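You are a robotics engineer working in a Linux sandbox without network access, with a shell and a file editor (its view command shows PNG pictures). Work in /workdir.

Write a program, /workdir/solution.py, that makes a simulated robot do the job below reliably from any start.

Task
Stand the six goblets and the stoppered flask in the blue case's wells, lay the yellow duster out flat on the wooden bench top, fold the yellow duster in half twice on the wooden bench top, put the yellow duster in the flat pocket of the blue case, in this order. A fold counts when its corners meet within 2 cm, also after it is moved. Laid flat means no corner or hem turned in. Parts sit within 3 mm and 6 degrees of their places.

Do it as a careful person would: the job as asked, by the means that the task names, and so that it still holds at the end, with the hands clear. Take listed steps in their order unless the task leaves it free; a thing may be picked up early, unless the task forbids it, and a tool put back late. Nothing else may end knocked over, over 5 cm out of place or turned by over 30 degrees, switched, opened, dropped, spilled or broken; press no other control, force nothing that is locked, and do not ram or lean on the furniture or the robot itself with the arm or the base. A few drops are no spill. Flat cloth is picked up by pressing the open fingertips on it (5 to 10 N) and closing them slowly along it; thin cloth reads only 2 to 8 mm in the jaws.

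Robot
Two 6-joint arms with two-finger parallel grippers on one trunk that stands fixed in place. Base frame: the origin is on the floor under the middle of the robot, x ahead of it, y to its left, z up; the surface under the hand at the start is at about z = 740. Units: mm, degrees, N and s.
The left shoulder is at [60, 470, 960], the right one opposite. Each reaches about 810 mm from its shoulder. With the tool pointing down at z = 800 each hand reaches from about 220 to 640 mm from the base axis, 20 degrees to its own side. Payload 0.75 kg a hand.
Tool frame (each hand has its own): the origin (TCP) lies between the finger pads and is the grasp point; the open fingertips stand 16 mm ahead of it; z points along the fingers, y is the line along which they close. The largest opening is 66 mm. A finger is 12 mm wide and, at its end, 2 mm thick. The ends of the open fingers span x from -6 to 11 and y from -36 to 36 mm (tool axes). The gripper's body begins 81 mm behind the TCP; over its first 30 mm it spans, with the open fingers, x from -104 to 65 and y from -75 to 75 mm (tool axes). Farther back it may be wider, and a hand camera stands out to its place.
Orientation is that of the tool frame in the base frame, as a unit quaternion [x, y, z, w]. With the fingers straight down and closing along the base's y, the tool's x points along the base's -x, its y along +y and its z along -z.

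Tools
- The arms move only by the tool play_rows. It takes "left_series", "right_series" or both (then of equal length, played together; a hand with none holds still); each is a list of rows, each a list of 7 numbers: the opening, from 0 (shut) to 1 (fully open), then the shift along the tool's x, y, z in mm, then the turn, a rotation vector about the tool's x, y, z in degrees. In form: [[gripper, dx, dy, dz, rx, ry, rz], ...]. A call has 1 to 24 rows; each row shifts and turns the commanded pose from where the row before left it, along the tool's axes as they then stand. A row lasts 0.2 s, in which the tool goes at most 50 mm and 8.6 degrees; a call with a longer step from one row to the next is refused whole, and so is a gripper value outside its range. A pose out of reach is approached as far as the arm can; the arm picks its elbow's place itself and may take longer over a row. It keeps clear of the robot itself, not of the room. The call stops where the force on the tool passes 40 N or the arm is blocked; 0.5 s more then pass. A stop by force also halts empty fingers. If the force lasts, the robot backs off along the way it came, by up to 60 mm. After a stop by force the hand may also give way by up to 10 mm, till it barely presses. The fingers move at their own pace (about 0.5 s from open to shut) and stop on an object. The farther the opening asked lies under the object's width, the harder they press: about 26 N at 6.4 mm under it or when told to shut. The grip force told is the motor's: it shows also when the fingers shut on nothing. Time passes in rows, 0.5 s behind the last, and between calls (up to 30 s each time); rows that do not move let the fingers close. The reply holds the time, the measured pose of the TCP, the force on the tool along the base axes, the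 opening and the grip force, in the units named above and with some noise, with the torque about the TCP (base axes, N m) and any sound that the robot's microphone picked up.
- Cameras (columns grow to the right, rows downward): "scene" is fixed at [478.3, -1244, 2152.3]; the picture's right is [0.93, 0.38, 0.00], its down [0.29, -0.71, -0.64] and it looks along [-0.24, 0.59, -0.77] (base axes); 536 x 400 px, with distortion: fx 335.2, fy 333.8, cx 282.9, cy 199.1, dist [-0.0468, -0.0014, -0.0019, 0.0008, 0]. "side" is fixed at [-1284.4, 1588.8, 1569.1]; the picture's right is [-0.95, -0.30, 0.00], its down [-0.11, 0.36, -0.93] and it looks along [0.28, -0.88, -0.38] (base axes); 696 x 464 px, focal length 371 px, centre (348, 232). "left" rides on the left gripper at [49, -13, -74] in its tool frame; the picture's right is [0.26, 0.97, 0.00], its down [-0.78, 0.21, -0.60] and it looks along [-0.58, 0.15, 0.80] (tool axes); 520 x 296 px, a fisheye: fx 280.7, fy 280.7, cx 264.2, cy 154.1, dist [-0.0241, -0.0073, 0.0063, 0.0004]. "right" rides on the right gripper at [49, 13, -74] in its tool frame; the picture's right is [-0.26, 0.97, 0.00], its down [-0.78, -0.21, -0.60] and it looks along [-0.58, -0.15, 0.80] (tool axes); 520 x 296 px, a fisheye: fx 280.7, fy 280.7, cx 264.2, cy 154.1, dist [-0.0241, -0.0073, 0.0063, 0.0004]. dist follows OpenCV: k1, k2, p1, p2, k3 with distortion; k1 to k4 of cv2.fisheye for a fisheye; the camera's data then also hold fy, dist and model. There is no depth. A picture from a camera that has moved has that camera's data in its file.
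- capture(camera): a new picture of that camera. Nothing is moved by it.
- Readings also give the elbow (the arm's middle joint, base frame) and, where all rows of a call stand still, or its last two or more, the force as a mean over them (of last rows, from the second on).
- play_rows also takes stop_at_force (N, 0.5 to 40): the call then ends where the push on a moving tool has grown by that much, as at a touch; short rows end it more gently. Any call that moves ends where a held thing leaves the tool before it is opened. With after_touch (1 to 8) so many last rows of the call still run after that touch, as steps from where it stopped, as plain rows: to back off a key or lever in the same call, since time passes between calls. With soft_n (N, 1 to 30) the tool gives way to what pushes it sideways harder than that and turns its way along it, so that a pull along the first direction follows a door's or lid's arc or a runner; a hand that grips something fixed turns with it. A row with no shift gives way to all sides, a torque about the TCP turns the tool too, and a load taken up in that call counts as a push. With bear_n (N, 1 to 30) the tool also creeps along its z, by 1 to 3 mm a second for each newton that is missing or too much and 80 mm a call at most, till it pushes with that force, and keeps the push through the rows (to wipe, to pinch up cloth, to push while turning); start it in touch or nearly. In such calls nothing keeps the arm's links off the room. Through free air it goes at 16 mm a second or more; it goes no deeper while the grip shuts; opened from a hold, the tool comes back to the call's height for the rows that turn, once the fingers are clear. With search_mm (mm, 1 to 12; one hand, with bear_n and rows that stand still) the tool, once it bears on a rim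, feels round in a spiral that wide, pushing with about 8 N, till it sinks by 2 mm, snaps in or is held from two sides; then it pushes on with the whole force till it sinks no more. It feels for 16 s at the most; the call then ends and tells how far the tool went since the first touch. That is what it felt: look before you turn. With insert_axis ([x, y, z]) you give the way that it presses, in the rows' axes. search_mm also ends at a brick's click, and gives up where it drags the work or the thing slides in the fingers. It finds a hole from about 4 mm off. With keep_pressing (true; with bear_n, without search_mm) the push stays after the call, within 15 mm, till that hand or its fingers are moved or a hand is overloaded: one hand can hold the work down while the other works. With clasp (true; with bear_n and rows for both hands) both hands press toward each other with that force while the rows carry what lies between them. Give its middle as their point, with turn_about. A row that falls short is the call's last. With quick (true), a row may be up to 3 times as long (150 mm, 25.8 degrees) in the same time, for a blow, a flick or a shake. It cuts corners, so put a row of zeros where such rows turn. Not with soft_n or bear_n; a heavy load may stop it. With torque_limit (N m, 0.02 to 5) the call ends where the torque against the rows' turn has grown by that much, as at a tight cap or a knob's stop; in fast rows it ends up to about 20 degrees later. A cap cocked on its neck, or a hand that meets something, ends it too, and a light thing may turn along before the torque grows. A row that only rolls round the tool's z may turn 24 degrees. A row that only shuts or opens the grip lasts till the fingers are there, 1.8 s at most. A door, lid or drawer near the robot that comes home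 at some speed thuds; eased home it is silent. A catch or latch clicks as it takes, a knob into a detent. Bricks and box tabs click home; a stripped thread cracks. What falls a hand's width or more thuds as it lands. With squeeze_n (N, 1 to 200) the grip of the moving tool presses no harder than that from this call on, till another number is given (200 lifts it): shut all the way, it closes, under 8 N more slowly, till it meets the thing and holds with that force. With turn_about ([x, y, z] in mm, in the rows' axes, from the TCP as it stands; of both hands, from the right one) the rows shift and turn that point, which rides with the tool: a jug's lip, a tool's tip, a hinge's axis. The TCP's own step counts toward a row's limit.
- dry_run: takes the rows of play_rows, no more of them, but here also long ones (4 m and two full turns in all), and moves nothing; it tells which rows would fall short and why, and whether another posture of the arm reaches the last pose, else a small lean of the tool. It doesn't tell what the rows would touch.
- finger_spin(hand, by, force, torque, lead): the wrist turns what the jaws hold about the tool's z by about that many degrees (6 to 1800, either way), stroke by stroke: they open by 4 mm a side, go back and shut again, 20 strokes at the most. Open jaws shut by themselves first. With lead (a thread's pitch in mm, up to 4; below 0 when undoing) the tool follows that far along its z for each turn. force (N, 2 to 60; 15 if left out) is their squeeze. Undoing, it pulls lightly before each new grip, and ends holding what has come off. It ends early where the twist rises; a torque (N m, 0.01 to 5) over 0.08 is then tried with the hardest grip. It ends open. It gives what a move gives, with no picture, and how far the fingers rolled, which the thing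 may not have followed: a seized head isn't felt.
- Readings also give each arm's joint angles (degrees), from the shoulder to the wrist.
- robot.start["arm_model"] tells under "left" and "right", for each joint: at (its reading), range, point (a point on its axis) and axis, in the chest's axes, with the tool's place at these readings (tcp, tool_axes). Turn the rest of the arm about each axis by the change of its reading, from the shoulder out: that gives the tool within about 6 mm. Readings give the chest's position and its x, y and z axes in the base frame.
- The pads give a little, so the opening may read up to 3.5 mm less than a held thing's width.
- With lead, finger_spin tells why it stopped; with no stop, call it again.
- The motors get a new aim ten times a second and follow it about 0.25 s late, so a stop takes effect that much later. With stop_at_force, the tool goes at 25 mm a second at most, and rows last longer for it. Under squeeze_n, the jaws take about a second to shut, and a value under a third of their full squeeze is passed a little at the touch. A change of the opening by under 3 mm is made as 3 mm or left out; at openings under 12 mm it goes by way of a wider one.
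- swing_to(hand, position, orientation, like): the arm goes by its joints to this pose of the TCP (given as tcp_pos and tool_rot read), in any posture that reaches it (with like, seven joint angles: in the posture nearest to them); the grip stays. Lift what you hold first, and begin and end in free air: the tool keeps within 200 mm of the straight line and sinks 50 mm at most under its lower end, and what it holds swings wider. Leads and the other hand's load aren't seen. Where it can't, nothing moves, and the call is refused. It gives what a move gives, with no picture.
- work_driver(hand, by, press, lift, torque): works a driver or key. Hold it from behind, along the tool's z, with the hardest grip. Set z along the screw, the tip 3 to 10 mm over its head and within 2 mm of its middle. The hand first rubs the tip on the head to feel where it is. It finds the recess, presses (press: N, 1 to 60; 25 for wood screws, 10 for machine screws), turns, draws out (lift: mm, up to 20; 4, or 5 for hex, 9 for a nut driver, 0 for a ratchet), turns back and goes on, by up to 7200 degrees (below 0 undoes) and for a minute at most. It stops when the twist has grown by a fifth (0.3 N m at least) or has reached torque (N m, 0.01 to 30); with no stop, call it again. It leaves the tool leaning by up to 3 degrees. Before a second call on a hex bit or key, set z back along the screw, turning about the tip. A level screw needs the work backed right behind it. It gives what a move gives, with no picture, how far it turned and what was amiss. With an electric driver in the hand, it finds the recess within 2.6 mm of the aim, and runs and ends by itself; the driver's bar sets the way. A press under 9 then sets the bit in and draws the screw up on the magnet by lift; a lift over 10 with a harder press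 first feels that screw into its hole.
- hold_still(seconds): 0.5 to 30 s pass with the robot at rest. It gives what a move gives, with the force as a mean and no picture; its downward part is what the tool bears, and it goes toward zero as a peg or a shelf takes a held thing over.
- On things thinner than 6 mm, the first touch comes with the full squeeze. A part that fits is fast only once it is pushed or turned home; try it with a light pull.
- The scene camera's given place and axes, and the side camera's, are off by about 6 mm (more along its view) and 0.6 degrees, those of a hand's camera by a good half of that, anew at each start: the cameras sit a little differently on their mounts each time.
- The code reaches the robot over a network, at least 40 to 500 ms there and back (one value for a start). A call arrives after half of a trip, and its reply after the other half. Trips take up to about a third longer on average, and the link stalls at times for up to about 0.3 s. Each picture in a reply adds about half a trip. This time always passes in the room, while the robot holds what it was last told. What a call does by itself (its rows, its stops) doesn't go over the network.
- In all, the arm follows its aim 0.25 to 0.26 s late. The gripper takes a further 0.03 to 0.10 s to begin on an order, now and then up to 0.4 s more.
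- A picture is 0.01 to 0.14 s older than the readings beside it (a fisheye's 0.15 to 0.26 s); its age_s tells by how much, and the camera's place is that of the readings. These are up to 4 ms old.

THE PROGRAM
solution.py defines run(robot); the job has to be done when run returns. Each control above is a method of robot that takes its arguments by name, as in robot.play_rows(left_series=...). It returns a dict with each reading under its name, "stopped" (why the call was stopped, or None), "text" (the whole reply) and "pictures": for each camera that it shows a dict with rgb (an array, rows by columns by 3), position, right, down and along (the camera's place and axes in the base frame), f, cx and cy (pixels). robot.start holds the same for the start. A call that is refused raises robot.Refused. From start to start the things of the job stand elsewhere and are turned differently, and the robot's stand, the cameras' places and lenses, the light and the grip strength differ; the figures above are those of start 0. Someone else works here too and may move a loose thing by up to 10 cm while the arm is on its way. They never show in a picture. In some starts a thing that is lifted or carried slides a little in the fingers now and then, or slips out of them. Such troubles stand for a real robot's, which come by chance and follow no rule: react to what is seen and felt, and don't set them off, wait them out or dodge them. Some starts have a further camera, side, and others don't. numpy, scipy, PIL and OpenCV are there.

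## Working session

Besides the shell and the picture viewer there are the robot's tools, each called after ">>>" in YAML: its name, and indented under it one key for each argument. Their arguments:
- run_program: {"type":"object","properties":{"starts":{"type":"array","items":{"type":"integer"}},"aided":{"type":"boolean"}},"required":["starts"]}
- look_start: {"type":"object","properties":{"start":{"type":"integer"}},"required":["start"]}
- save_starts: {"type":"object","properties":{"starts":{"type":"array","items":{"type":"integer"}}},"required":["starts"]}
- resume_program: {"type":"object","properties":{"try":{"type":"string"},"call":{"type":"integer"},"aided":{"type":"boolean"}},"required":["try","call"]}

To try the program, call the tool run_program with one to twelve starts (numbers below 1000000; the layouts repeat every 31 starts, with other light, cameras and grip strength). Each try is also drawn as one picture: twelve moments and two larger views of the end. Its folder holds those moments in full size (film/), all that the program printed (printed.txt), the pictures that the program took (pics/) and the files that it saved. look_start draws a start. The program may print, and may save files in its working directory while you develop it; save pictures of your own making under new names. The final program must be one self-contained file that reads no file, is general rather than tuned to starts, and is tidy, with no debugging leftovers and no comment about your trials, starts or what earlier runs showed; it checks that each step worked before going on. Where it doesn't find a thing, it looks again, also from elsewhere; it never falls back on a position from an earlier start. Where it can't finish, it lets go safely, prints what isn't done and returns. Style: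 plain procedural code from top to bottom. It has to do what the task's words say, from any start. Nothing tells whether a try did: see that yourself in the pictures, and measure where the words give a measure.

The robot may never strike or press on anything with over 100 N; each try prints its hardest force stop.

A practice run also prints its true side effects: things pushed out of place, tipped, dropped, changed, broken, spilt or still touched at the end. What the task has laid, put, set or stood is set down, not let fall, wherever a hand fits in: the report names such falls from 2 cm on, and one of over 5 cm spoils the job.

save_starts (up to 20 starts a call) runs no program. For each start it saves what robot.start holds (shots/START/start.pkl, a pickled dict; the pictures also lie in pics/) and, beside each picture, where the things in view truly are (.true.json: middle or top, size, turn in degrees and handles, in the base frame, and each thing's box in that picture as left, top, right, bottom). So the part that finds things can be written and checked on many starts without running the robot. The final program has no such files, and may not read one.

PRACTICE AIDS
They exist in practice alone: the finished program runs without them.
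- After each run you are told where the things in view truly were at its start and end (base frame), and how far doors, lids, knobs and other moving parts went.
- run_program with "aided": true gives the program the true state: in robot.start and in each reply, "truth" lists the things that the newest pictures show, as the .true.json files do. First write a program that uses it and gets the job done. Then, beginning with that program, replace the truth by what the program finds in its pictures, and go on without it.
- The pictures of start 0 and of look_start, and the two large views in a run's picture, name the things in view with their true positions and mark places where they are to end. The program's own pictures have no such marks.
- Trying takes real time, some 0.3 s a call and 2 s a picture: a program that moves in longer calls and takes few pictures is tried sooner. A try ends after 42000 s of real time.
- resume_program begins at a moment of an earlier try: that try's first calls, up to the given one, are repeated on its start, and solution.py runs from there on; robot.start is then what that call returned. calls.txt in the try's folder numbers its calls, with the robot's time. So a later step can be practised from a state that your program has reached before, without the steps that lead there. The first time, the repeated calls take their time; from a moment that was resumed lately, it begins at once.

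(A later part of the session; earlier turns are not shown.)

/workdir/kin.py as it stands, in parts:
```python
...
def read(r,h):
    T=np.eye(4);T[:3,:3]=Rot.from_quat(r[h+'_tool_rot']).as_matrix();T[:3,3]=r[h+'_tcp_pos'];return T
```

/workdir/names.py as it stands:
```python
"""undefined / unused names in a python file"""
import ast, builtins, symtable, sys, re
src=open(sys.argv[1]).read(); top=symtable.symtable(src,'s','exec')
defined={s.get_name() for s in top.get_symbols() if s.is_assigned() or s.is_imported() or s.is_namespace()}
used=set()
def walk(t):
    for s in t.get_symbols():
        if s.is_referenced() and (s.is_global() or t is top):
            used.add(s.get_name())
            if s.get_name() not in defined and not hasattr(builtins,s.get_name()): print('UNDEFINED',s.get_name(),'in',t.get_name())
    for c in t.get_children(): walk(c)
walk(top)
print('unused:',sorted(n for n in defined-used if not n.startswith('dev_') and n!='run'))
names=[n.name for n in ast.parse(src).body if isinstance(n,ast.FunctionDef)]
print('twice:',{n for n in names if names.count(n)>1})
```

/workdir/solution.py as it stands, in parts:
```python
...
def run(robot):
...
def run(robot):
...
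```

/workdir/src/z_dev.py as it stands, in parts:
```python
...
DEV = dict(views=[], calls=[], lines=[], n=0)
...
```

```bash
cd /workdir && ls && wc -l src/*.py && cat build.sh
```

```text
ba.py
build.sh
cal.pkl
cl.sh
crop.py
d.sh
dg.sh
ed.py
fit1.py
fit2.py
fit3.py
fric.py
fric2.py
geo.py
kin.py
lg.sh
ls.sh
maps.py
mont.py
names.py
ortho.py
pics
prep.py
runs
shots
show.py
solution.py
src
start0
trk.py
up.py
v
   433 src/a_core.py
   340 src/b_see.py
    78 src/c_room.py
   278 src/d_cloth_see.py
   253 src/e_cloth.py
   326 src/f_flat.py
   269 src/f_fold.py
    86 src/f_pack.py
   367 src/g_set_see.py
   477 src/h_set.py
    36 src/i_run.py
     7 src/t_cloth.py
    28 src/t_drop.py
     7 src/t_fold.py
     6 src/t_fold1.py
     6 src/t_full.py
     7 src/t_lib.py
     7 src/t_pack.py
    23 src/t_pinch.py
    11 src/t_respread.py
    11 src/t_scrape.py
     5 src/t_set.py
    18 src/t_tent.py
   178 src/z_dev.py
  3257 total
#!/bin/bash
# build.sh TESTFILE [MARK.pkl ...] : development build (the mark that fits robot.start is used)
cd /workdir; cat src/[a-s]_*.py src/z_dev.py src/t_lib.py src/$1.py > solution.py; shift
if [ -n "$1" ]; then echo "RESUME = []" >> solution.py; fi
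for m in "$@"; do echo "RESUME.append('$(base64 -w0 $m)')" >> solution.py; python3 -c "import pickle;print('$m call',pickle.load(open('$m','rb'))[0])"; done
python3 -c "import solution"
```

```bash
cd /workdir && cat src/i_run.py && cat src/z_dev.py && cat src/t_lib.py && cat src/t_full.py && grep -c "#DEV" src/*.py
```

```text
# ---------------------------------------------------------------- the job

def get_ready(robot):
    """Let each arm learn its errors from the case, with the other one out of its way."""
    wake_up(robot)
    for hand in ("right", "left"):
        park(OTHER[hand])
        calibrate(hand)
    park("left")


def let_go_safely():
    """Set down whatever is still held, and take both hands clear."""
    if ARM["right"]["grip"] == 0 and holding():
        lower_by_touch()
    put_duster_down()


def run(robot):
    undone = ["the goblets and the stoppered flask are not all in their wells", "the duster is not folded and in the pocket"]
    try:
        get_ready(robot)
        stand_set()
        undone.pop(0)
        see_to_duster()
        print("The job is done.")
    except Trouble as trouble:
        print("Stopped, because %s. Not done: %s." % (trouble, "; ".join(undone)))
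        dev_print("STOPPED", trouble)  #DEV
    try:
        let_go_safely()
    except Trouble as trouble:
        print("The hands are not both clear: %s." % trouble)
        dev_print("NOT CLEAR", trouble)  #DEV


# ---------------------------------------------------------------- development harness
import pickle, time, traceback
DEV = dict(views=[], calls=[], lines=[], n=0)
RESUME = None
np.set_printoptions(linewidth=200, suppress=True, precision=1)


class Spy:
    def __init__(self, robot):
        self._r, self.start, self.Refused = robot, robot.start, robot.Refused
        DEV["truth"] = robot.start.get("truth"); DEV["clock"] = robot.start.get("clock")

    def __getattr__(self, name):
        def call(**k):
            r = getattr(self._r, name)(**k)
            DEV["n"] += 1
            if "left_torque" in r: self._last = {a: np.array(b) for a, b in r.items() if "torque" in a}
            DEV["truth"] = r.get("truth")
            for t in dev_truth("blue presentation case"): WORLD.setdefault("true_case", np.r_[t["centre"][:2], 0])
            DEV["clock"] = r.get("clock", DEV.get("clock"))
            DEV["calls"].append((DEV["n"], name, {a: b for a, b in k.items() if "series" not in a}, r["text"], r.get("truth")))
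            return r
        return call


def dev_print(*a):
    DEV["lines"].append("[%d %.0fs] " % (DEV["n"], DEV.get("clock") or 0) + " ".join(str(x) for x in a))
    if (DEV.get("clock") or 0) > DEV.get("until", 1e9):
        DEV.pop("until"); raise SystemError("dev clock")


def dev_view(view):
    view["id"] = len(DEV["views"]); view["call"] = DEV["n"]; view["truth"] = DEV.get("truth")
    view["tools"] = {h: tool(h) for h in ARM}; view["mount"] = mount(view["hand"]); view["case"] = WORLD.get("case")
    DEV["views"].append(view)


def dev_truth(name):
    return [t for t in DEV.get("truth") or [] if t["name"] == name]


def dev_map():
    """truth frame -> program frame"""
    return WORLD["board"] @ pose(-WORLD["true_case"])


def dev_cloth():
    t = dev_truth("yellow duster")
    if not t:
        dev_scene(); t = dev_truth("yellow duster")
    if not t:
        return None
    return carry(dev_map(), t[0]["own_corners"])


def dev_report(tag):
    t = dev_truth("yellow duster")
    if t:
        c = dev_cloth()
        dev_print(tag, "open", t[0]["lies_open"], "top", t[0]["top_z"], "corners", c.round().tolist(),
                  "sides", [round(length(c[i] - c[(i + 1) % 4])) for i in range(4)] + [round(length(c[i] - c[i + 2])) for i in range(2)], {k: v for k, v in t[0].items() if k not in ("name", "centre", "corners", "top_z", "own_corners", "lies_open", "box")})


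def dev_now(tag=None):
    dev_scene()
    if tag: dev_report(tag)
    return dev_cloth()


def dev_mark(name):
    take_readings(WORLD["robot"].play_rows(left_series=still_rows("left", 1)))
    dev_print("MARK", name, "call", DEV["n"])
    pickle.dump((DEV["n"], ARM, {k: v for k, v in WORLD.items() if k not in ("robot", "views")}), open("mark_%s.pkl" % name, "wb"))


def dev_resume(robot):
    if not RESUME:
        return False
    import base64
    marks = [pickle.loads(base64.b64decode(m)) for m in RESUME]
    def off(m):
        if "left_tcp_pos" not in robot.start: return 0
        return sum(length(chain(h, m[1][h]["q"])[0][:3, 3] - robot.start[h + "_tcp_pos"]) for h in ARM)
    DEV["n"], arm, world = min(marks, key=off)
    for h in ARM: ARM[h].update(arm[h])
    WORLD.update(world); WORLD["robot"] = robot; WORLD.setdefault("board", WORLD["case"]); WORLD.setdefault("misses", []); WORLD.setdefault("seated", []); WORLD.setdefault("in vain", [])
    if "left_tcp_pos" in robot.start:
        take_readings(robot.start)
        for h in ARM:
            if np.abs(ARM[h]["q"] - arm[h]["q"]).max() > 0.5: ARM[h].update(anchored=False, command=chain(h, ARM[h]["q"])[0], grip=0.0 if ARM[h]["width"] < 10 else FULL); anchor(h)
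    if "lens" not in ARM["left"]: v = snap("left"); ARM["left"]["lens"] = {k: v[k] for k in ("f", "fy", "cx", "cy", "dist")}; DEV["views"].clear()
    return True


def dev_scene():
    WORLD["robot"].capture(camera="scene")


def dev_save():
    for v in DEV["views"]:
        for k in [k for k, x in v.items() if k != "rgb" and isinstance(x, np.ndarray) and x.size > 20000]:
            del v[k]
    pickle.dump(dict(views=DEV["views"], calls=DEV["calls"], arm=ARM, world={k: v for k, v in WORLD.items() if k != "robot"},
                     extra=DEV.get("extra"), shown=DEV.get("shown")), open("log.pkl", "wb"))
    open("log.txt", "w").write("\n".join(DEV["lines"]) + "\n")


JOB = run


def run(robot):
    t = time.time()
    try:
        main(Spy(robot))
    except Exception:
        dev_print(" | ".join(l.strip() for l in traceback.format_exc().splitlines() if "File" in l or ":" in l[:25])[-330:]); print(traceback.format_exc()[-80:])
    dev_print("real time", round(time.time() - t))
    dev_save()


def dev_draw(shape, flat, views, truth=None, centre=None):
    c = np.rint(centre if centre is not None else (shape["middle"] if shape else np.array([450, 250])))
    G = level_grid(c[0] - 200, c[0] + 200, c[1] - 200, c[1] + 200, BENCH + 1, 1.0)[::-1, ::-1]
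    im = np.zeros((400, 400, 3), np.float32); done = np.zeros((400, 400), bool)
    for v in views:
        v.setdefault("image", v["rgb"].astype(np.float32))
        px = project(v, G); ok = sample((~ARM[v["hand"]]["fingers"]).astype(np.float32), px) > 0.99
        im[ok & ~done] = sample(v["image"], px)[ok & ~done]; done |= ok
    im = im.astype(np.uint8).copy()
    P = lambda p: (int(round(c[1] + 199 - p[1])), int(round(c[0] + 199 - p[0])))
    if shape:
        for p, d in zip(shape["outline"][::3], shape["doubtful"][::3]): cv2.circle(im, P(p), 0, (255, 0, 0) if d else (0, 0, 255), -1)
    if truth is not None:
        for i, p in enumerate(truth):
            cv2.circle(im, P(p), 4, (0, 160, 0) if p[2] < 745 else (255, 0, 0), 1); cv2.putText(im, str(i), (P(p)[0] + 4, P(p)[1] - 4), 0, 0.4, (0, 110, 0), 1)
    return im


def dev_shape(shape, flat, tag="map", centre=None):
    views = [v for v in DEV["views"][DEV.get("mapped", 0):] if not v.get("board") and v["width"] > 60 and v["T"][2, 3] > 950][-5:] if tag == "map" else DEV["views"][-1:]
    DEV["mapped"] = len(DEV["views"])
    t = dev_truth("yellow duster")
    v = DEV["views"][-1]; v["tag"] = tag; v["group"] = [w["id"] for w in views]
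    DEV.setdefault("shown", {})[v["id"]] = dev_draw(shape, flat, views, dev_cloth() if t and "true_case" in WORLD else None, centre)
    dev_print(tag, "view", v["id"], "n", len(views), "area", shape and shape["area"], "open", t and t[0]["lies_open"])


def dev_press(T, aim):
    arm = ARM["right"]
    dev_print("press", gap(tool("right"), T).round(1), "F", arm["force"], arm["width"])


def dev_folded(tag, shape, frame=None):
    if shape is None: return dev_print(tag, "no shape")
    frame = frame_of(shape) if frame is None else frame
    c = dev_cloth(); t = dev_truth("yellow duster")[0] if c is not None else None
    text = ""
    if c is not None:
        d = {(i, j): length(c[i] - c[j]) for i in range(4) for j in range(i)}
        text = "open %.2f corners %s" % (t["lies_open"], c.round().astype(int).tolist())
        text += " APART %s" % sorted(round(v) for v in d.values() if v < 100)
    dev_print(tag, "area", round(shape["area"]), "sides", sides_of(frame).round().astype(int).tolist(), "dents", dents_of(shape, frame).round().astype(int).tolist(), text)


def dev_hems(hand, inward, reaches):
    c = dev_cloth() if dev_truth("yellow duster") else None
    text = ""
    if c is not None:
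        f = toward(heading(inward) + 90 * SIDE[hand])[:2]; d = c[:, :2] - tip_of(hand)[:2]
        own = np.argsort(d @ inward)[:2]; text = "true %s along %s" % (np.sort(d[own] @ f).round(1), (d[own] @ inward)[np.argsort(d[own] @ f)].round())
    dev_print("hems", hand, "view", len(DEV["views"]) - 1, np.round(reaches, 1), text, "tilt", round(stance(tool(hand))[4]))


def dev_budget():
    DEV["mishaps"] = DEV.get("mishaps", 0) + 1
    if DEV["mishaps"] > DEV.get("budget", 99): raise SystemError("dev budget")


def dev_begin(robot):
    if not dev_resume(robot):
        wake_up(robot)
        park("left"); calibrate("right"); park("right"); calibrate("left")
        anchor("left"); dev_mark("cal")


def main(robot):
    DEV["until"] = 2100
    JOB(robot)
    dev_now("END")
src/a_core.py:3
src/b_see.py:3
src/c_room.py:0
src/d_cloth_see.py:4
src/e_cloth.py:5
src/f_flat.py:13
src/f_fold.py:17
src/f_pack.py:6
src/g_set_see.py:4
src/h_set.py:19
src/i_run.py:2
src/t_cloth.py:0
src/t_drop.py:0
src/t_fold.py:0
src/t_fold1.py:0
src/t_full.py:0
src/t_lib.py:0
src/t_pack.py:0
src/t_pinch.py:0
src/t_respread.py:0
src/t_scrape.py:0
src/t_set.py:0
src/t_tent.py:0
src/z_dev.py:0
```

```bash
cd /workdir && cat > final.py <<'EOF'
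# final.py : writes the finished solution.py (no development lines)
import glob, re, subprocess
text = "".join(open(f).read() for f in sorted(glob.glob("src/[a-s]_*.py")))
lines = [l for l in text.splitlines() if "#DEV" not in l]
text = re.sub(r"\n{4,}", "\n\n\n", "\n".join(lines)).strip("\n") + "\n"
assert "dev_" not in text and "DEV" not in text and "truth" not in text
open("solution.py", "w").write(text)
subprocess.run("python3 -c 'import solution'; python3 names.py solution.py; wc solution.py; awk 'length > 140' solution.py | wc -l", shell=True)
EOF
python3 final.py; cat src/h_set.py
```

```text
unused: ['gripper_body', 'yaw_of']
twice: set()
  2867  18766 137505 solution.py
4


# ---------------------------------------------------------------- moving the goblets, the flask and its stopper

# For each kind: heights at which it is held, the point of the fingers that holds it, the opening before and after.
HOLDS = dict(goblet=((47, 52), (3, 0, 0), 54, 42), flask=((104,), (3, 0, 2), 50, 38), stopper=((20.5,), (4, 0, 11), 42, 32))
RODS = dict(goblet=[(0, 60, 17)], flask=[(0, 66, 25.5), (66, 107, 12.5)], stopper=[(0, 24, 11), (24, 39, 6)])
# A thing's way down to its place: aside, above, lean. The low edge of its foot enters a well first and finds the wall.
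STRAIGHT = [(0, height, 0) for height in (26, 20, 15, 11, 8, 5, 2, 0, -2)]
WAYS_IN = dict(
    goblet=[(4.5, 30, 16), (4.5, 23, 16), (4.5, 17, 16), (4.5, 13, 16), (4.5, 10.5, 16), (3, 9.5, 16), (1, 8.5, 16),
            (-1, 7, 16), (-1.5, 5, 13), (-1, 3, 9), (-0.5, 1.5, 5), (0, -0.5, 2), (0, -2, 0)],
    flask=[(4, 30, 9), (4, 23, 9), (4, 17, 9), (4, 13, 9), (4, 10.5, 9), (2.5, 9.5, 9), (1, 9, 9),
           (-0.5, 8, 8), (-1.5, 6.5, 6), (-1, 4.5, 3), (-0.5, 2, 1), (0, 0, 0), (0, -2, 0)],
    stopper=STRAIGHT)
ANY_TURN = range(-180, 180, 12)


def rods_of(things):
    return [(carry(thing["T"], a * UP), carry(thing["T"], b * UP), radius)
            for thing in things for a, b, radius in RODS[thing["kind"]]]


def rods_about(things, but=None):
    """What stands in the way: the stopper's block and these things."""
    block = carry(WORLD["board"], [*BLOCK, BOARD])
    return [(block, block + 14 * UP, 19)] + rods_of([thing for thing in things if thing is not but])


def is_upright(T):
    return T[2, 2] > 0.9


def tidied(T):
    """The same pose of a thing; if it lies, with its y axis level."""
    return T if is_upright(T) else pose(T[:3, 3], turn(2, heading(T[:3, 2])) @ turn(1, np.degrees(np.arccos(T[2, 2]))))


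def lies_in_case(thing):
    return not is_upright(thing["T"]) and any(support(point) > BOARD for point in carry(thing["T"], skin(thing["kind"])))


def opening_for(thing):
    """How wide the fingers open to take a thing."""
    return HOLDS[thing["kind"]][2] - 9 * (not is_upright(thing["T"]))


def room_for(points, rods):
    return min(rod_distance(points, *rod).min() for rod in rods)


def grips_on(thing):
    """Ways to hold a thing: poses of the tool in its frame."""
    heights, pad = HOLDS[thing["kind"]][:2]
    angles = [(0, tilt) for tilt in range(0, 51, 5)]
    if not is_upright(thing["T"]):
        pad = np.maximum(pad, (0, 0, 6))
        angles = [(yaw, tilt) for yaw in (0, 180) for tilt in range(-130, 131, 5)
                  if (thing["T"][:3, :3] @ aimed(yaw, tilt))[2, 2] < -0.6]
    return [pose(height * UP - aimed(*both) @ pad, aimed(*both)) for height in heights for both in angles]


def backed_off(T):
    """The pose from which the hand looks at what it is about to take at T."""
    return shifted(T, 22 * UP - 38 * T[:3, 2])


def ease(T):
    """From 0 down: how much the right arm is cramped, stretched or twisted at T."""
    if not reachable("right", T):
        return -np.inf
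    q = true_joints("right", T, USUAL)
    wrist = T[:3, 3] - LINKS[5, 2] * T[:3, 2] - shoulder("right")
    limits = max(250 - length(wrist[:2]), 0) / 15 + max(44 - q[2], 0) / 2 + max(30 - q[4], 0) / 4
    return -limits - abs(q[3]) / 60 - abs(q[5]) / 60


def best_turn(T, grip, turns, width, rods):
    """For a thing at T that may be turned on the spot: the merit of the best pose of the tool, and that pose."""
    best = (-np.inf, None)
    for angle in turns:
        at = nudged(T, np.r_[0, 0, 0, angle * (T[:3, 2] if is_upright(T) else UP)]) @ grip
        poses = backed_off(at), shifted(at, 35 * UP), shifted(at, 5 * toward(bearing("right", at[:3, 3])) - 4 * UP)
        if ease(at) + 12 > best[0] and all(reachable("right", P) for P in poses):
            room = clearance("right", at, width, rods)
            if room > 2 and min(clearance("right", P, width, rods) for P in poses[:2]) > 3:
                tried = sum(length(gap(at, P)) < 25 for P in WORLD["in vain"])
                best = max(best, (min(room, 12) + ease(at) - 6 * tried, at), key=lambda entry: entry[0])
    return best


def plan_transfer(candidates, goal, things):
    """Which of these things to bring to the goal, and how: (thing, grip, tool's pose to take it, its pose at the goal)."""
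    best, placings = (-np.inf, None), {}
    for thing in candidates:
        before, after, rods = opening_for(thing), HOLDS[thing["kind"]][3], rods_about(things, thing)
        fallen = rods_about([other for other in things if not is_upright(other["T"])], thing)
        placed = carry(goal, skin(thing["kind"]))
        if room_for(placed[-24:], rods) < 0 or room_for(placed, fallen) < 3:
            continue
        for grip in grips_on(thing):
            if grip.tobytes() not in placings:
                placings[grip.tobytes()] = best_turn(goal, grip, ANY_TURN, after, rods)
            merit, leave = placings[grip.tobytes()]
            merit -= 5 * (1 + grip[2, 2]) + length((thing["T"] - goal)[:2, 3]) / 200 + 20 * (thing["share"] < 0.5)
            if merit + 12 > best[0]:
                more, at = best_turn(thing["T"], grip, ANY_TURN if is_upright(thing["T"]) else [0], before, rods)
                if merit + more > best[0]:
                    best = (merit + more, (thing, grip, at, leave @ inverse(grip)))
    dev_print("plan", round(best[0], 1), best[1] and [best[1][0]["kind"]] + [(T[:3, 3].round(), round(heading(T[:2, 1]) - 90), round(np.degrees(np.arccos(-T[2, 2])))) for T in (best[1][2], best[1][3] @ best[1][1])])  #DEV
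    return best[1]


def free_places(kind, things):
    """Poses on free felt for a thing that needs another grip: standing, then lying level on either side."""
    spots = carry(WORLD["board"], level_grid(-90, 100, -260, -160, BOARD, 30.0).reshape(-1, 3))
    rods = rods_about(things)
    spots = sorted(spots, key=lambda spot: -min(room_for(spot[None] + 10 * UP, rods), 90) + 0.1 * abs(spot[0] - 450))[:3]
    lying = [pose(spot + RADIUS[kind] * UP, turn(1, 90) @ turn(2, roll)) @ pose(-HEIGHT[kind] / 2 * UP)
             for spot in spots for roll in (0, 180)]
    return [pose(spot) for spot in spots] + lying


def next_job(things):
    """The next transfer, with the place that it fills, if any, and the other things; None if there is none."""
    home = {thing["place"]: thing["T"] for thing in things if thing.get("home")}
    goals = [(kind, well, well_pose(well)) for kind, well in PLACES if well not in home]
    if FLASK_WELL in home and "mouth" not in home:
        goals.append(("stopper", "mouth", pose(carry(home[FLASK_WELL], PLUGGED[:3, 3]))))
    for kind, place, goal in goals:
        loose = [dict(thing, T=tidied(thing["T"])) for thing in things if thing["kind"] == kind and not thing.get("home")]
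        scene = loose + [thing for thing in things if thing["kind"] != kind or thing.get("home")]
        lying = [thing for thing in loose if not is_upright(thing["T"])]
        urgent, asides = [thing for thing in lying if lies_in_case(thing)], free_places(kind, things)
        for candidates, T, filled in ([(urgent, goal, place)] + [(urgent, T, None) for T in asides]
                                      + [(loose, goal, place)] + [(lying, T, None) for T in asides]):
            plan = plan_transfer(candidates, T, scene) if candidates else None
            if plan:
                return (*plan, filled, [thing for thing in scene if thing is not plan[0]])
    return None


def travel(T, rods, load=None):
    """Bring the right hand to T: up, across and down, as low as it and its load stay clear, if possible even should
    the load slide down in the fingers."""
    anchor("right")
    start, width = tool("right"), max(ARM["right"]["width"], ARM["right"]["grip"])
    goal = true_joints("right", T, USUAL)

    def room(q, sag=0):
        P = true_tool("right", q)
        points = carry(P, np.vstack([FINGERTIP] + ([] if load is None else [load, load + sag * UP])))
        return min(clearance("right", P, width, rods), case_distance(points).min(), points[:, 2].min() - BENCH,
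                   room_for(points, rods))

    if goal is None:
        raise Trouble("a pose of the right hand is out of its reach")
    first_room, last_room = (min(room(q) - 2, 1) for q in (ARM["right"]["q"], goal))
    heights = min(start[2, 3], T[2, 3]) + np.array([0, 20, 35, 50, 65, 80, 100, 125, 150, 180, 220])
    for sag, height in product((0,) if load is None else (20, 0), heights):
        first, last = (raised("right", P, height - P[2, 3]) if height > P[2, 3] else P for P in (start, T))
        up = joint_path("right", line(start, first, 16))
        down = joint_path("right", [T] + line(T, last, 16), goal)
        if up is None or down is None:
            continue
        across = joint_path("right", line(first, last, 26), up[-1])
        if across is None or np.abs(across[-1] - down[-1]).max() > 1:
            across = joint_line("right", down[-1], up[-1])
        if (all(room(q, sag) > 7 for q in up[-1:] + across)
                and all(room(q) > least for path, least in ((up[1:], first_room), (down[2:], last_room)) for q in path)):
            dev_print("travel at", round(height), "sag", sag, "rows", len(up), len(across), len(down))  #DEV
            return follow({"right": up * (first is not start) + across + down[-2::-1] * (last is not T)}, rest=1)
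    raise Trouble("the right hand finds no clear way")


# Where to look: the frame and the spot in it, the camera's heading and its distance.
SET_VIEWS = [("case", 120, 30, 20, 350), ("case", 90, 30, 55, 340), ("board", -30, -290, 30, 370), ("board", 0, -180, -25, 370)]
MORE_VIEWS = [("board", 170, -330, 0, 330), ("board", -120, -340, -30, 330), ("board", -140, -170, 60, 330),
              ("case", -70, 20, 45, 330), ("board", 170, -130, 25, 300)]


def viewpoint(spot, yaw, distance):
    """A pose from which the right camera shows a spot, as much from above as the arm can with ease."""
    poses = [viewing_pose("right", spot, yaw, tilt, distance) for tilt in range(-15, 45, 5)]
    return next((T for T in poses if ease(T) > -4), poses[-1])


def examine(kind, T, things):
    """Look closely from three sides for a thing that may lie at T; returns it in a list if it is there."""
    views = []
    for yaw in bearing("right", T[:3, 3]) + np.array([-55, 0, 55]):
        poses = (viewpoint(middle_of(kind, T), yaw, distance) for distance in range(190, 300, 20))
        at = next((P for P in poses if reachable("right", P) and clearance("right", P, FULL) > 18), None)
        if at is not None:
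            travel(at, WORLD["rods"])
            play({"right": still_rows("right", 1)})
            views.append(snap("right"))
            views[-1]["tag"] = "close"  #DEV
            follow_case(views[-1], 0.3)
    leave_out(views, things)
    found, merit = fit_stray(views, kind, carry(T, BRASS_AT[kind] * UP)) if views else (None, 0)
    for view in views: view["things"] = [dict(kind=kind, T=found)] * (found is not None); view["others"] = things  #DEV
    if merit > 0.36:
        return [dict(kind=kind, T=found, share=1.0)]
    WORLD["misses"].append(middle_of(kind, T))
    return []


def survey_set(spots=SET_VIEWS, sought=("goblet",)):
    """Look over case and board, and closely wherever a missing thing of the sought kinds may lie; returns all found."""
    views = []
    for frame, x, y, yaw, distance in spots:
        T = viewpoint(carry(WORLD[frame], [x, y, RIM]), yaw, distance)
        ARM["right"]["grip"] = FULL
        if views:
            go("right", T, rest=2)
        else:
            travel(T, WORLD.get("rods") or rods_about([]))
        views.append(snap("right"))
        views[-1]["tag"] = "set"  #DEV
        if len(views) == 1:
            refind_case(views[0])
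        else:
            follow_case(views[-1], 0.3)
    things = find_set(views)
    WORLD["rods"] = rods_about(things)
    for kind in set(sought) & set(missing_from(things)):
        for T in find_strays(views, kind)[:3]:
            if kind in missing_from(things) and room_for(middle_of(kind, T)[None], WORLD["rods"]) > 0:
                things = things + examine(kind, T, things)
                WORLD["rods"] = rods_about(things)
    for view in views: view["things"] = things  #DEV
    return things


def look_closely(thing, at, others):
    """Look at a thing from just before the pose `at`; returns its pose, or None if it is not there."""
    kind = thing["kind"]
    ARM["right"]["grip"] = opening_for(thing)
    travel(backed_off(at), rods_about(others + [thing]))
    play({"right": still_rows("right", 1)})
    view = snap("right")
    eye = view["T"][:3, 3]
    leave_out([view], [other for other in others if length(other["T"][:3, 3] - eye) < length(thing["T"][:3, 3] - eye)])
    T, share = fit_thing([view], kind, thing["T"], (5, 5, 1, 0.5, 0.5, 0.5) if is_upright(thing["T"]) else LOOSE, 6.0)
    if kind == "stopper" and "place" not in thing or not is_upright(thing["T"]):
        anew = fit_resting([view], kind, carry(thing["T"], BRASS_AT[kind] * UP), 7.0)
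        T, share = max((T, share + 0.08), anew, key=lambda fit: fit[1])
    if "place" in thing:
        T, share = max((T, share), fit_thing([view], kind, thing["T"], (4, 4, 3, 8, 8, 1), 6.0), key=lambda fit: fit[1])
    dev_print("take", kind, T is not None and gap(T, thing["T"]).round(1), round(share, 2)); view["things"] = [dict(kind=kind, T=T)] * (T is not None); view["tag"] = "take"  #DEV
    return tidied(T) if share > 0.4 else None


def take(kind, T, at, planned):
    """Close the fingers at `at` on the thing at T; returns the pose of the tool in its frame, or None."""
    why = move("right", at, speed=12, rest=1)
    if length(gap(tool("right"), at)[:3]) > 1.5 and not why:
        why = move("right", at, rest=1)
    dev_print(" at", gap(tool("right"), at).round(1))  #DEV
    if why or length(gap(tool("right"), at)[:3]) > 5:
        return None
    held = inverse(tool("right")) @ T
    held[1, 3] -= carry(held, HOLDS[kind][0][0] * UP)[1]
    set_grip("right", 0)
    dev_print(" shut", ARM["right"]["width"], gap(tool("right"), at).round(1))  #DEV
    grip = inverse(held)
    return pose([0, 0, 0], turn(2, heading(planned[:2, 1]) - heading(grip[:2, 1]))) @ grip if holding() else None


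def holding():
    return ARM["right"]["width"] > 12


def see_held(load, others):
    """Look at the held thing and note how it lies in the fingers now; returns the picture, or None if it does not show."""
    view, kind = snap("right"), load["kind"]
    hand = view["T"] @ inverse(mount("right"))
    held = hand @ inverse(load["grip"])

    def fit(guess, spread):
        T, share = fit_thing([view], kind, guess, spread, 5.0)
        return T, share * min(len(edges_in_view(view, kind, T)[0]) / len(edges_in_view(view, kind, held)[0]), 1)

    T, share = fit(held, (2, 2, 3, 4, 4, 1))
    if share < (0.35 if kind == "stopper" else 0.52):
        guesses = [hand @ pose(np.add(HOLDS[kind][1], (x, 0, z)), turn(1, angle) @ load["grip"][:3, :3].T) @ pose(-HOLDS[kind][0][0] * UP)
                   for angle, x, z in product(range(-63, 64, 9), range(-8, 9, 4), range(-16, 29, 4))]
        guesses.sort(key=lambda guess: -find_thing_edges(view, kind, guess, 2.0)[3].sum())
        slid = max((fit(guess, (3, 3, 3, 5, 5, 1)) for guess in guesses[:14]), key=lambda found: found[1])
        dev_print("slid?", round(share, 2), gap(slid[0], held).round(), round(slid[1], 2))  #DEV
        T, share = slid if slid[1] > max(share + 0.18, 0.5) else (T if share > 0.33 else held, share)
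    dev_print("held", gap(T, held).round(1), round(share, 2)); view["things"] = [dict(kind=kind, T=T)]; view["tag"] = "held"  #DEV
    load["grip"] = inverse(T) @ hand
    leave_out([view], [dict(kind=kind, T=T)])
    view["hidden"] = thing_shadow(view, others + [dict(kind=kind, T=T)]) | finger_shadow(view)
    return view if share > 0.17 else None


def way_down(goal, grip, way, side):
    """The tool's poses that lead a held thing to its goal, leaning toward `side` on the way."""
    return [pose(goal[:3, 3] - aside * toward(side) + height * UP, spin(lean * toward(side + 90)) @ goal[:3, :3]) @ grip
            for aside, height, lean in way]


def best_side(kind, goal, grip, way, rods):
    """The side toward which a thing leans best; if all is equal, toward the camera."""
    def merit(side):
        poses = way_down(goal, grip, way, side)[:8:3]
        room = min(min(clearance("right", P, HOLDS[kind][3] - 8, rods), room_for(carry(P @ inverse(grip), skin(kind)), rods))
                   for P in poses)
        return min(room, 10) + min(ease(P) for P in poses) + 2 * toward(side) @ (goal @ grip)[:3, 0]
    return max(range(0, 360, 15), key=merit)


def goal_in_view(view, goal, others):
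    """Where a goal in a well or in the flask's mouth lies for the arm, as a picture from above it shows."""
    if goal[2, 3] > RIM:
        flask = next(other["T"] for other in others if other["kind"] == "flask")
        T, share = fit_thing([view], "flask", flask, (2, 2, 1, 0.5, 0.5, 0.5), 4.0)
        dev_print(" flask", gap(T, flask).round(1), round(share, 2)); view["things"].append(dict(kind="flask", T=T))  #DEV
        return carry(T, PLUGGED[:3, 3]) if share > 0.3 else goal[:3, 3]
    modelled, case = view["T"], WORLD["case"]
    follow_case(view, 1.0)
    goal[:] = WORLD["case"] @ inverse(case) @ goal
    return carry(modelled @ inverse(view["T"]), goal[:3, 3])


def press_down(T):
    """Press the right hand down toward T, harder step by step, and keep it from wandering aside meanwhile."""
    arm = ARM["right"]
    aim = joints_for("right", arm["command"], arm["q"])
    for _ in range(10):
        here, places, axes = chain("right", arm["q"])
        above = tool("right")[2, 3] - T[2, 3]
        level = true_joints("right", shifted(T, above * UP), arm["q"])
        if arm["force"][2] > 25 or above < -3 and arm["force"][2] > 18 or level is None:
            break
        levers = np.cross(axes, here[:3, 3] - places)[:, 2] / 1000
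        aim = aim + 0.7 * (level - arm["q"]) - 4 * np.degrees(levers / STIFFNESS)
        rows = rows_between(arm["command"], chain("right", aim)[0], arm["grip"])
        arm["command"] = chain("right", aim)[0]
        if play({"right": rows + still_rows("right", 2)}):
            return
        dev_press(T, aim)  #DEV
    arm["command"], pressing = chain("right", arm["q"])[0], arm["command"]
    play({"right": rows_between(pressing, arm["command"], arm["grip"])})


def bring_over(load, goal, way, rods):
    """Carry the held thing to a little above where its way down begins; returns the side toward which it leans."""
    side = best_side(load["kind"], goal, load["grip"], way, rods)
    first = way_down(goal, load["grip"], way, side)[0]
    travel(raised("right", first, 22), rods, carry(inverse(load["grip"]), skin(load["kind"])))
    return side


def lower_by_touch():
    """Lower the right hand till what it holds bears on something, and let go."""
    anchor("right")
    height = support(tip_of("right")) + 10 - tip_of("right")[2]
    move("right", raised("right", tool("right"), height), speed=8, stop_at_force=12)
    set_grip("right", 46)


def put_down(load, goal, place, others):
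    """Bring the held thing to its goal and let go of it there; it stays in the hand if it will not go down."""
    kind, rods = load["kind"], rods_about(others)
    way, offsets = WAYS_IN[kind] if place else STRAIGHT, [(0, 0, 0), (0, 0, 0), (-1.5, 0, 0)]
    side = bring_over(load, goal, way, rods)
    for _ in range(9):
        if not holding() or not offsets:
            return
        grip, view = load["grip"], see_held(load, others)
        if view is None:
            return
        spot = goal_in_view(view, goal, others) if place else goal[:3, 3]
        poses = way_down(pose(spot + turn(2, side) @ offsets[0], goal[:3, :3]), load["grip"], way, side)
        if length(gap(grip, load["grip"])[3:]) > 8 or joint_path("right", poses) is None:
            _, leave = best_turn(goal, load["grip"], ANY_TURN, HOLDS[kind][3], rods)
            if leave is None:
                return
            goal = leave @ inverse(load["grip"])
            side = bring_over(load, goal, way, rods)
            continue
        if length(gap(tool("right"), poses[0])[:3]) > 12:
            move("right", poses[0], speed=12, rest=1)
            continue
        dev_print(" side", side, "aim", (spot - goal[:3, 3]).round(1), offsets[0])  #DEV
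        why = trace("right", poses, rest=1)
        above = (tool("right") @ inverse(load["grip"]))[2, 3] - spot[2]
        dev_print(" down", ((tool("right") @ inverse(load["grip"]))[:3, 3] - spot) @ turn(2, side), ARM["right"]["force"], ARM["right"]["width"])  #DEV
        if above < (8 if place == "mouth" else 2.5 if place else 5) and not why:
            if place == "mouth":
                press_down(shifted(poses[-1], 2 * UP))
            WORLD["seated"] += [place] * holding()
            WORLD["rods"] = rods + rods_of([dict(kind=kind, T=goal)])
            load.clear()
            set_grip("right", HOLDS[kind][3])
            return
        if why:
            move("right", raised("right", tool("right"), 12))
            anchor("right")
        move("right", poses[0], speed=8, rest=1)
        offsets = offsets[1:] if above < 15 else []


def set_aside(load, others):
    """Put a held thing that did not go into its place down on free felt, standing or else lying."""
    for spot in free_places(load["kind"], others):
        _, leave = best_turn(spot, load["grip"], ANY_TURN, HOLDS[load["kind"]][3], rods_about(others))
        if leave is not None:
            put_down(load, leave @ inverse(load["grip"]), None, others)
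            if load and holding():
                lower_by_touch()
            return load.clear()


def back_off():
    """Draw the right hand out from what it has put down or missed."""
    T = tool("right")
    move("right", backed_off(T) if reachable("right", backed_off(T)) else raised("right", T, 50), speed=14)


def transfer(thing, planned, at, goal, place, others):
    """Take a thing and put it down at its goal. Returns the things anew if it lay otherwise than planned."""
    kind, load = thing["kind"], {}
    T = look_closely(thing, at, others)
    if T is None:
        WORLD["misses"].append(middle_of(kind, thing["T"]))
        return None
    if T[:3, 2] @ thing["T"][:3, 2] < 0.97:
        return others + [dict(thing, T=T, share=1.0)]
    WORLD["seated"] = [filled for filled in WORLD["seated"] if filled not in (place, thing.get("place"))]
    grip = take(kind, T, shifted(at, T[:3, 3] - thing["T"][:3, 3]) if is_upright(T) else T @ planned, planned)
    if grip is not None:
        load.update(kind=kind, grip=grip)
        try:
            put_down(load, goal, place, others)
        except Trouble as trouble:
            dev_print("trouble", trouble)  #DEV
            print("The %s did not go into its place: %s." % (kind, trouble))
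        if load and holding():
            WORLD["in vain"].append(goal @ planned)
            set_aside(load, others)
        if load and holding():
            raise Trouble("the %s in the right hand cannot be put down" % kind)
    if grip is None or load:
        set_grip("right", opening_for(thing))
    back_off()
    return None


def stand_set():
    """Stand the goblets and the flask in their wells and the stopper in the flask."""
    things, searches = survey_set(), 0
    for _ in range(32):
        dev_mark("set%d" % _)  #DEV
        if sum(bool(thing.get("home")) for thing in things) == len(PLACES) + 1:
            dev_print("SET DONE")  #DEV
            return
        job = next_job(things)
        if job is None:
            searches += 1
            if searches > 3:
                break
            things = survey_set(SET_VIEWS + MORE_VIEWS[::(-1) ** searches], ("goblet", "stopper"))
            continue
        try:
            things = transfer(*job) or survey_set()
        except Trouble as trouble:
            dev_print("trouble", trouble)  #DEV
            if ARM["right"]["grip"] == 0 and holding():
                raise
            things = survey_set()
        WORLD["in vain"].append(job[2])
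    raise Trouble("not all of the goblets, the flask and its stopper could be found and reached")
```

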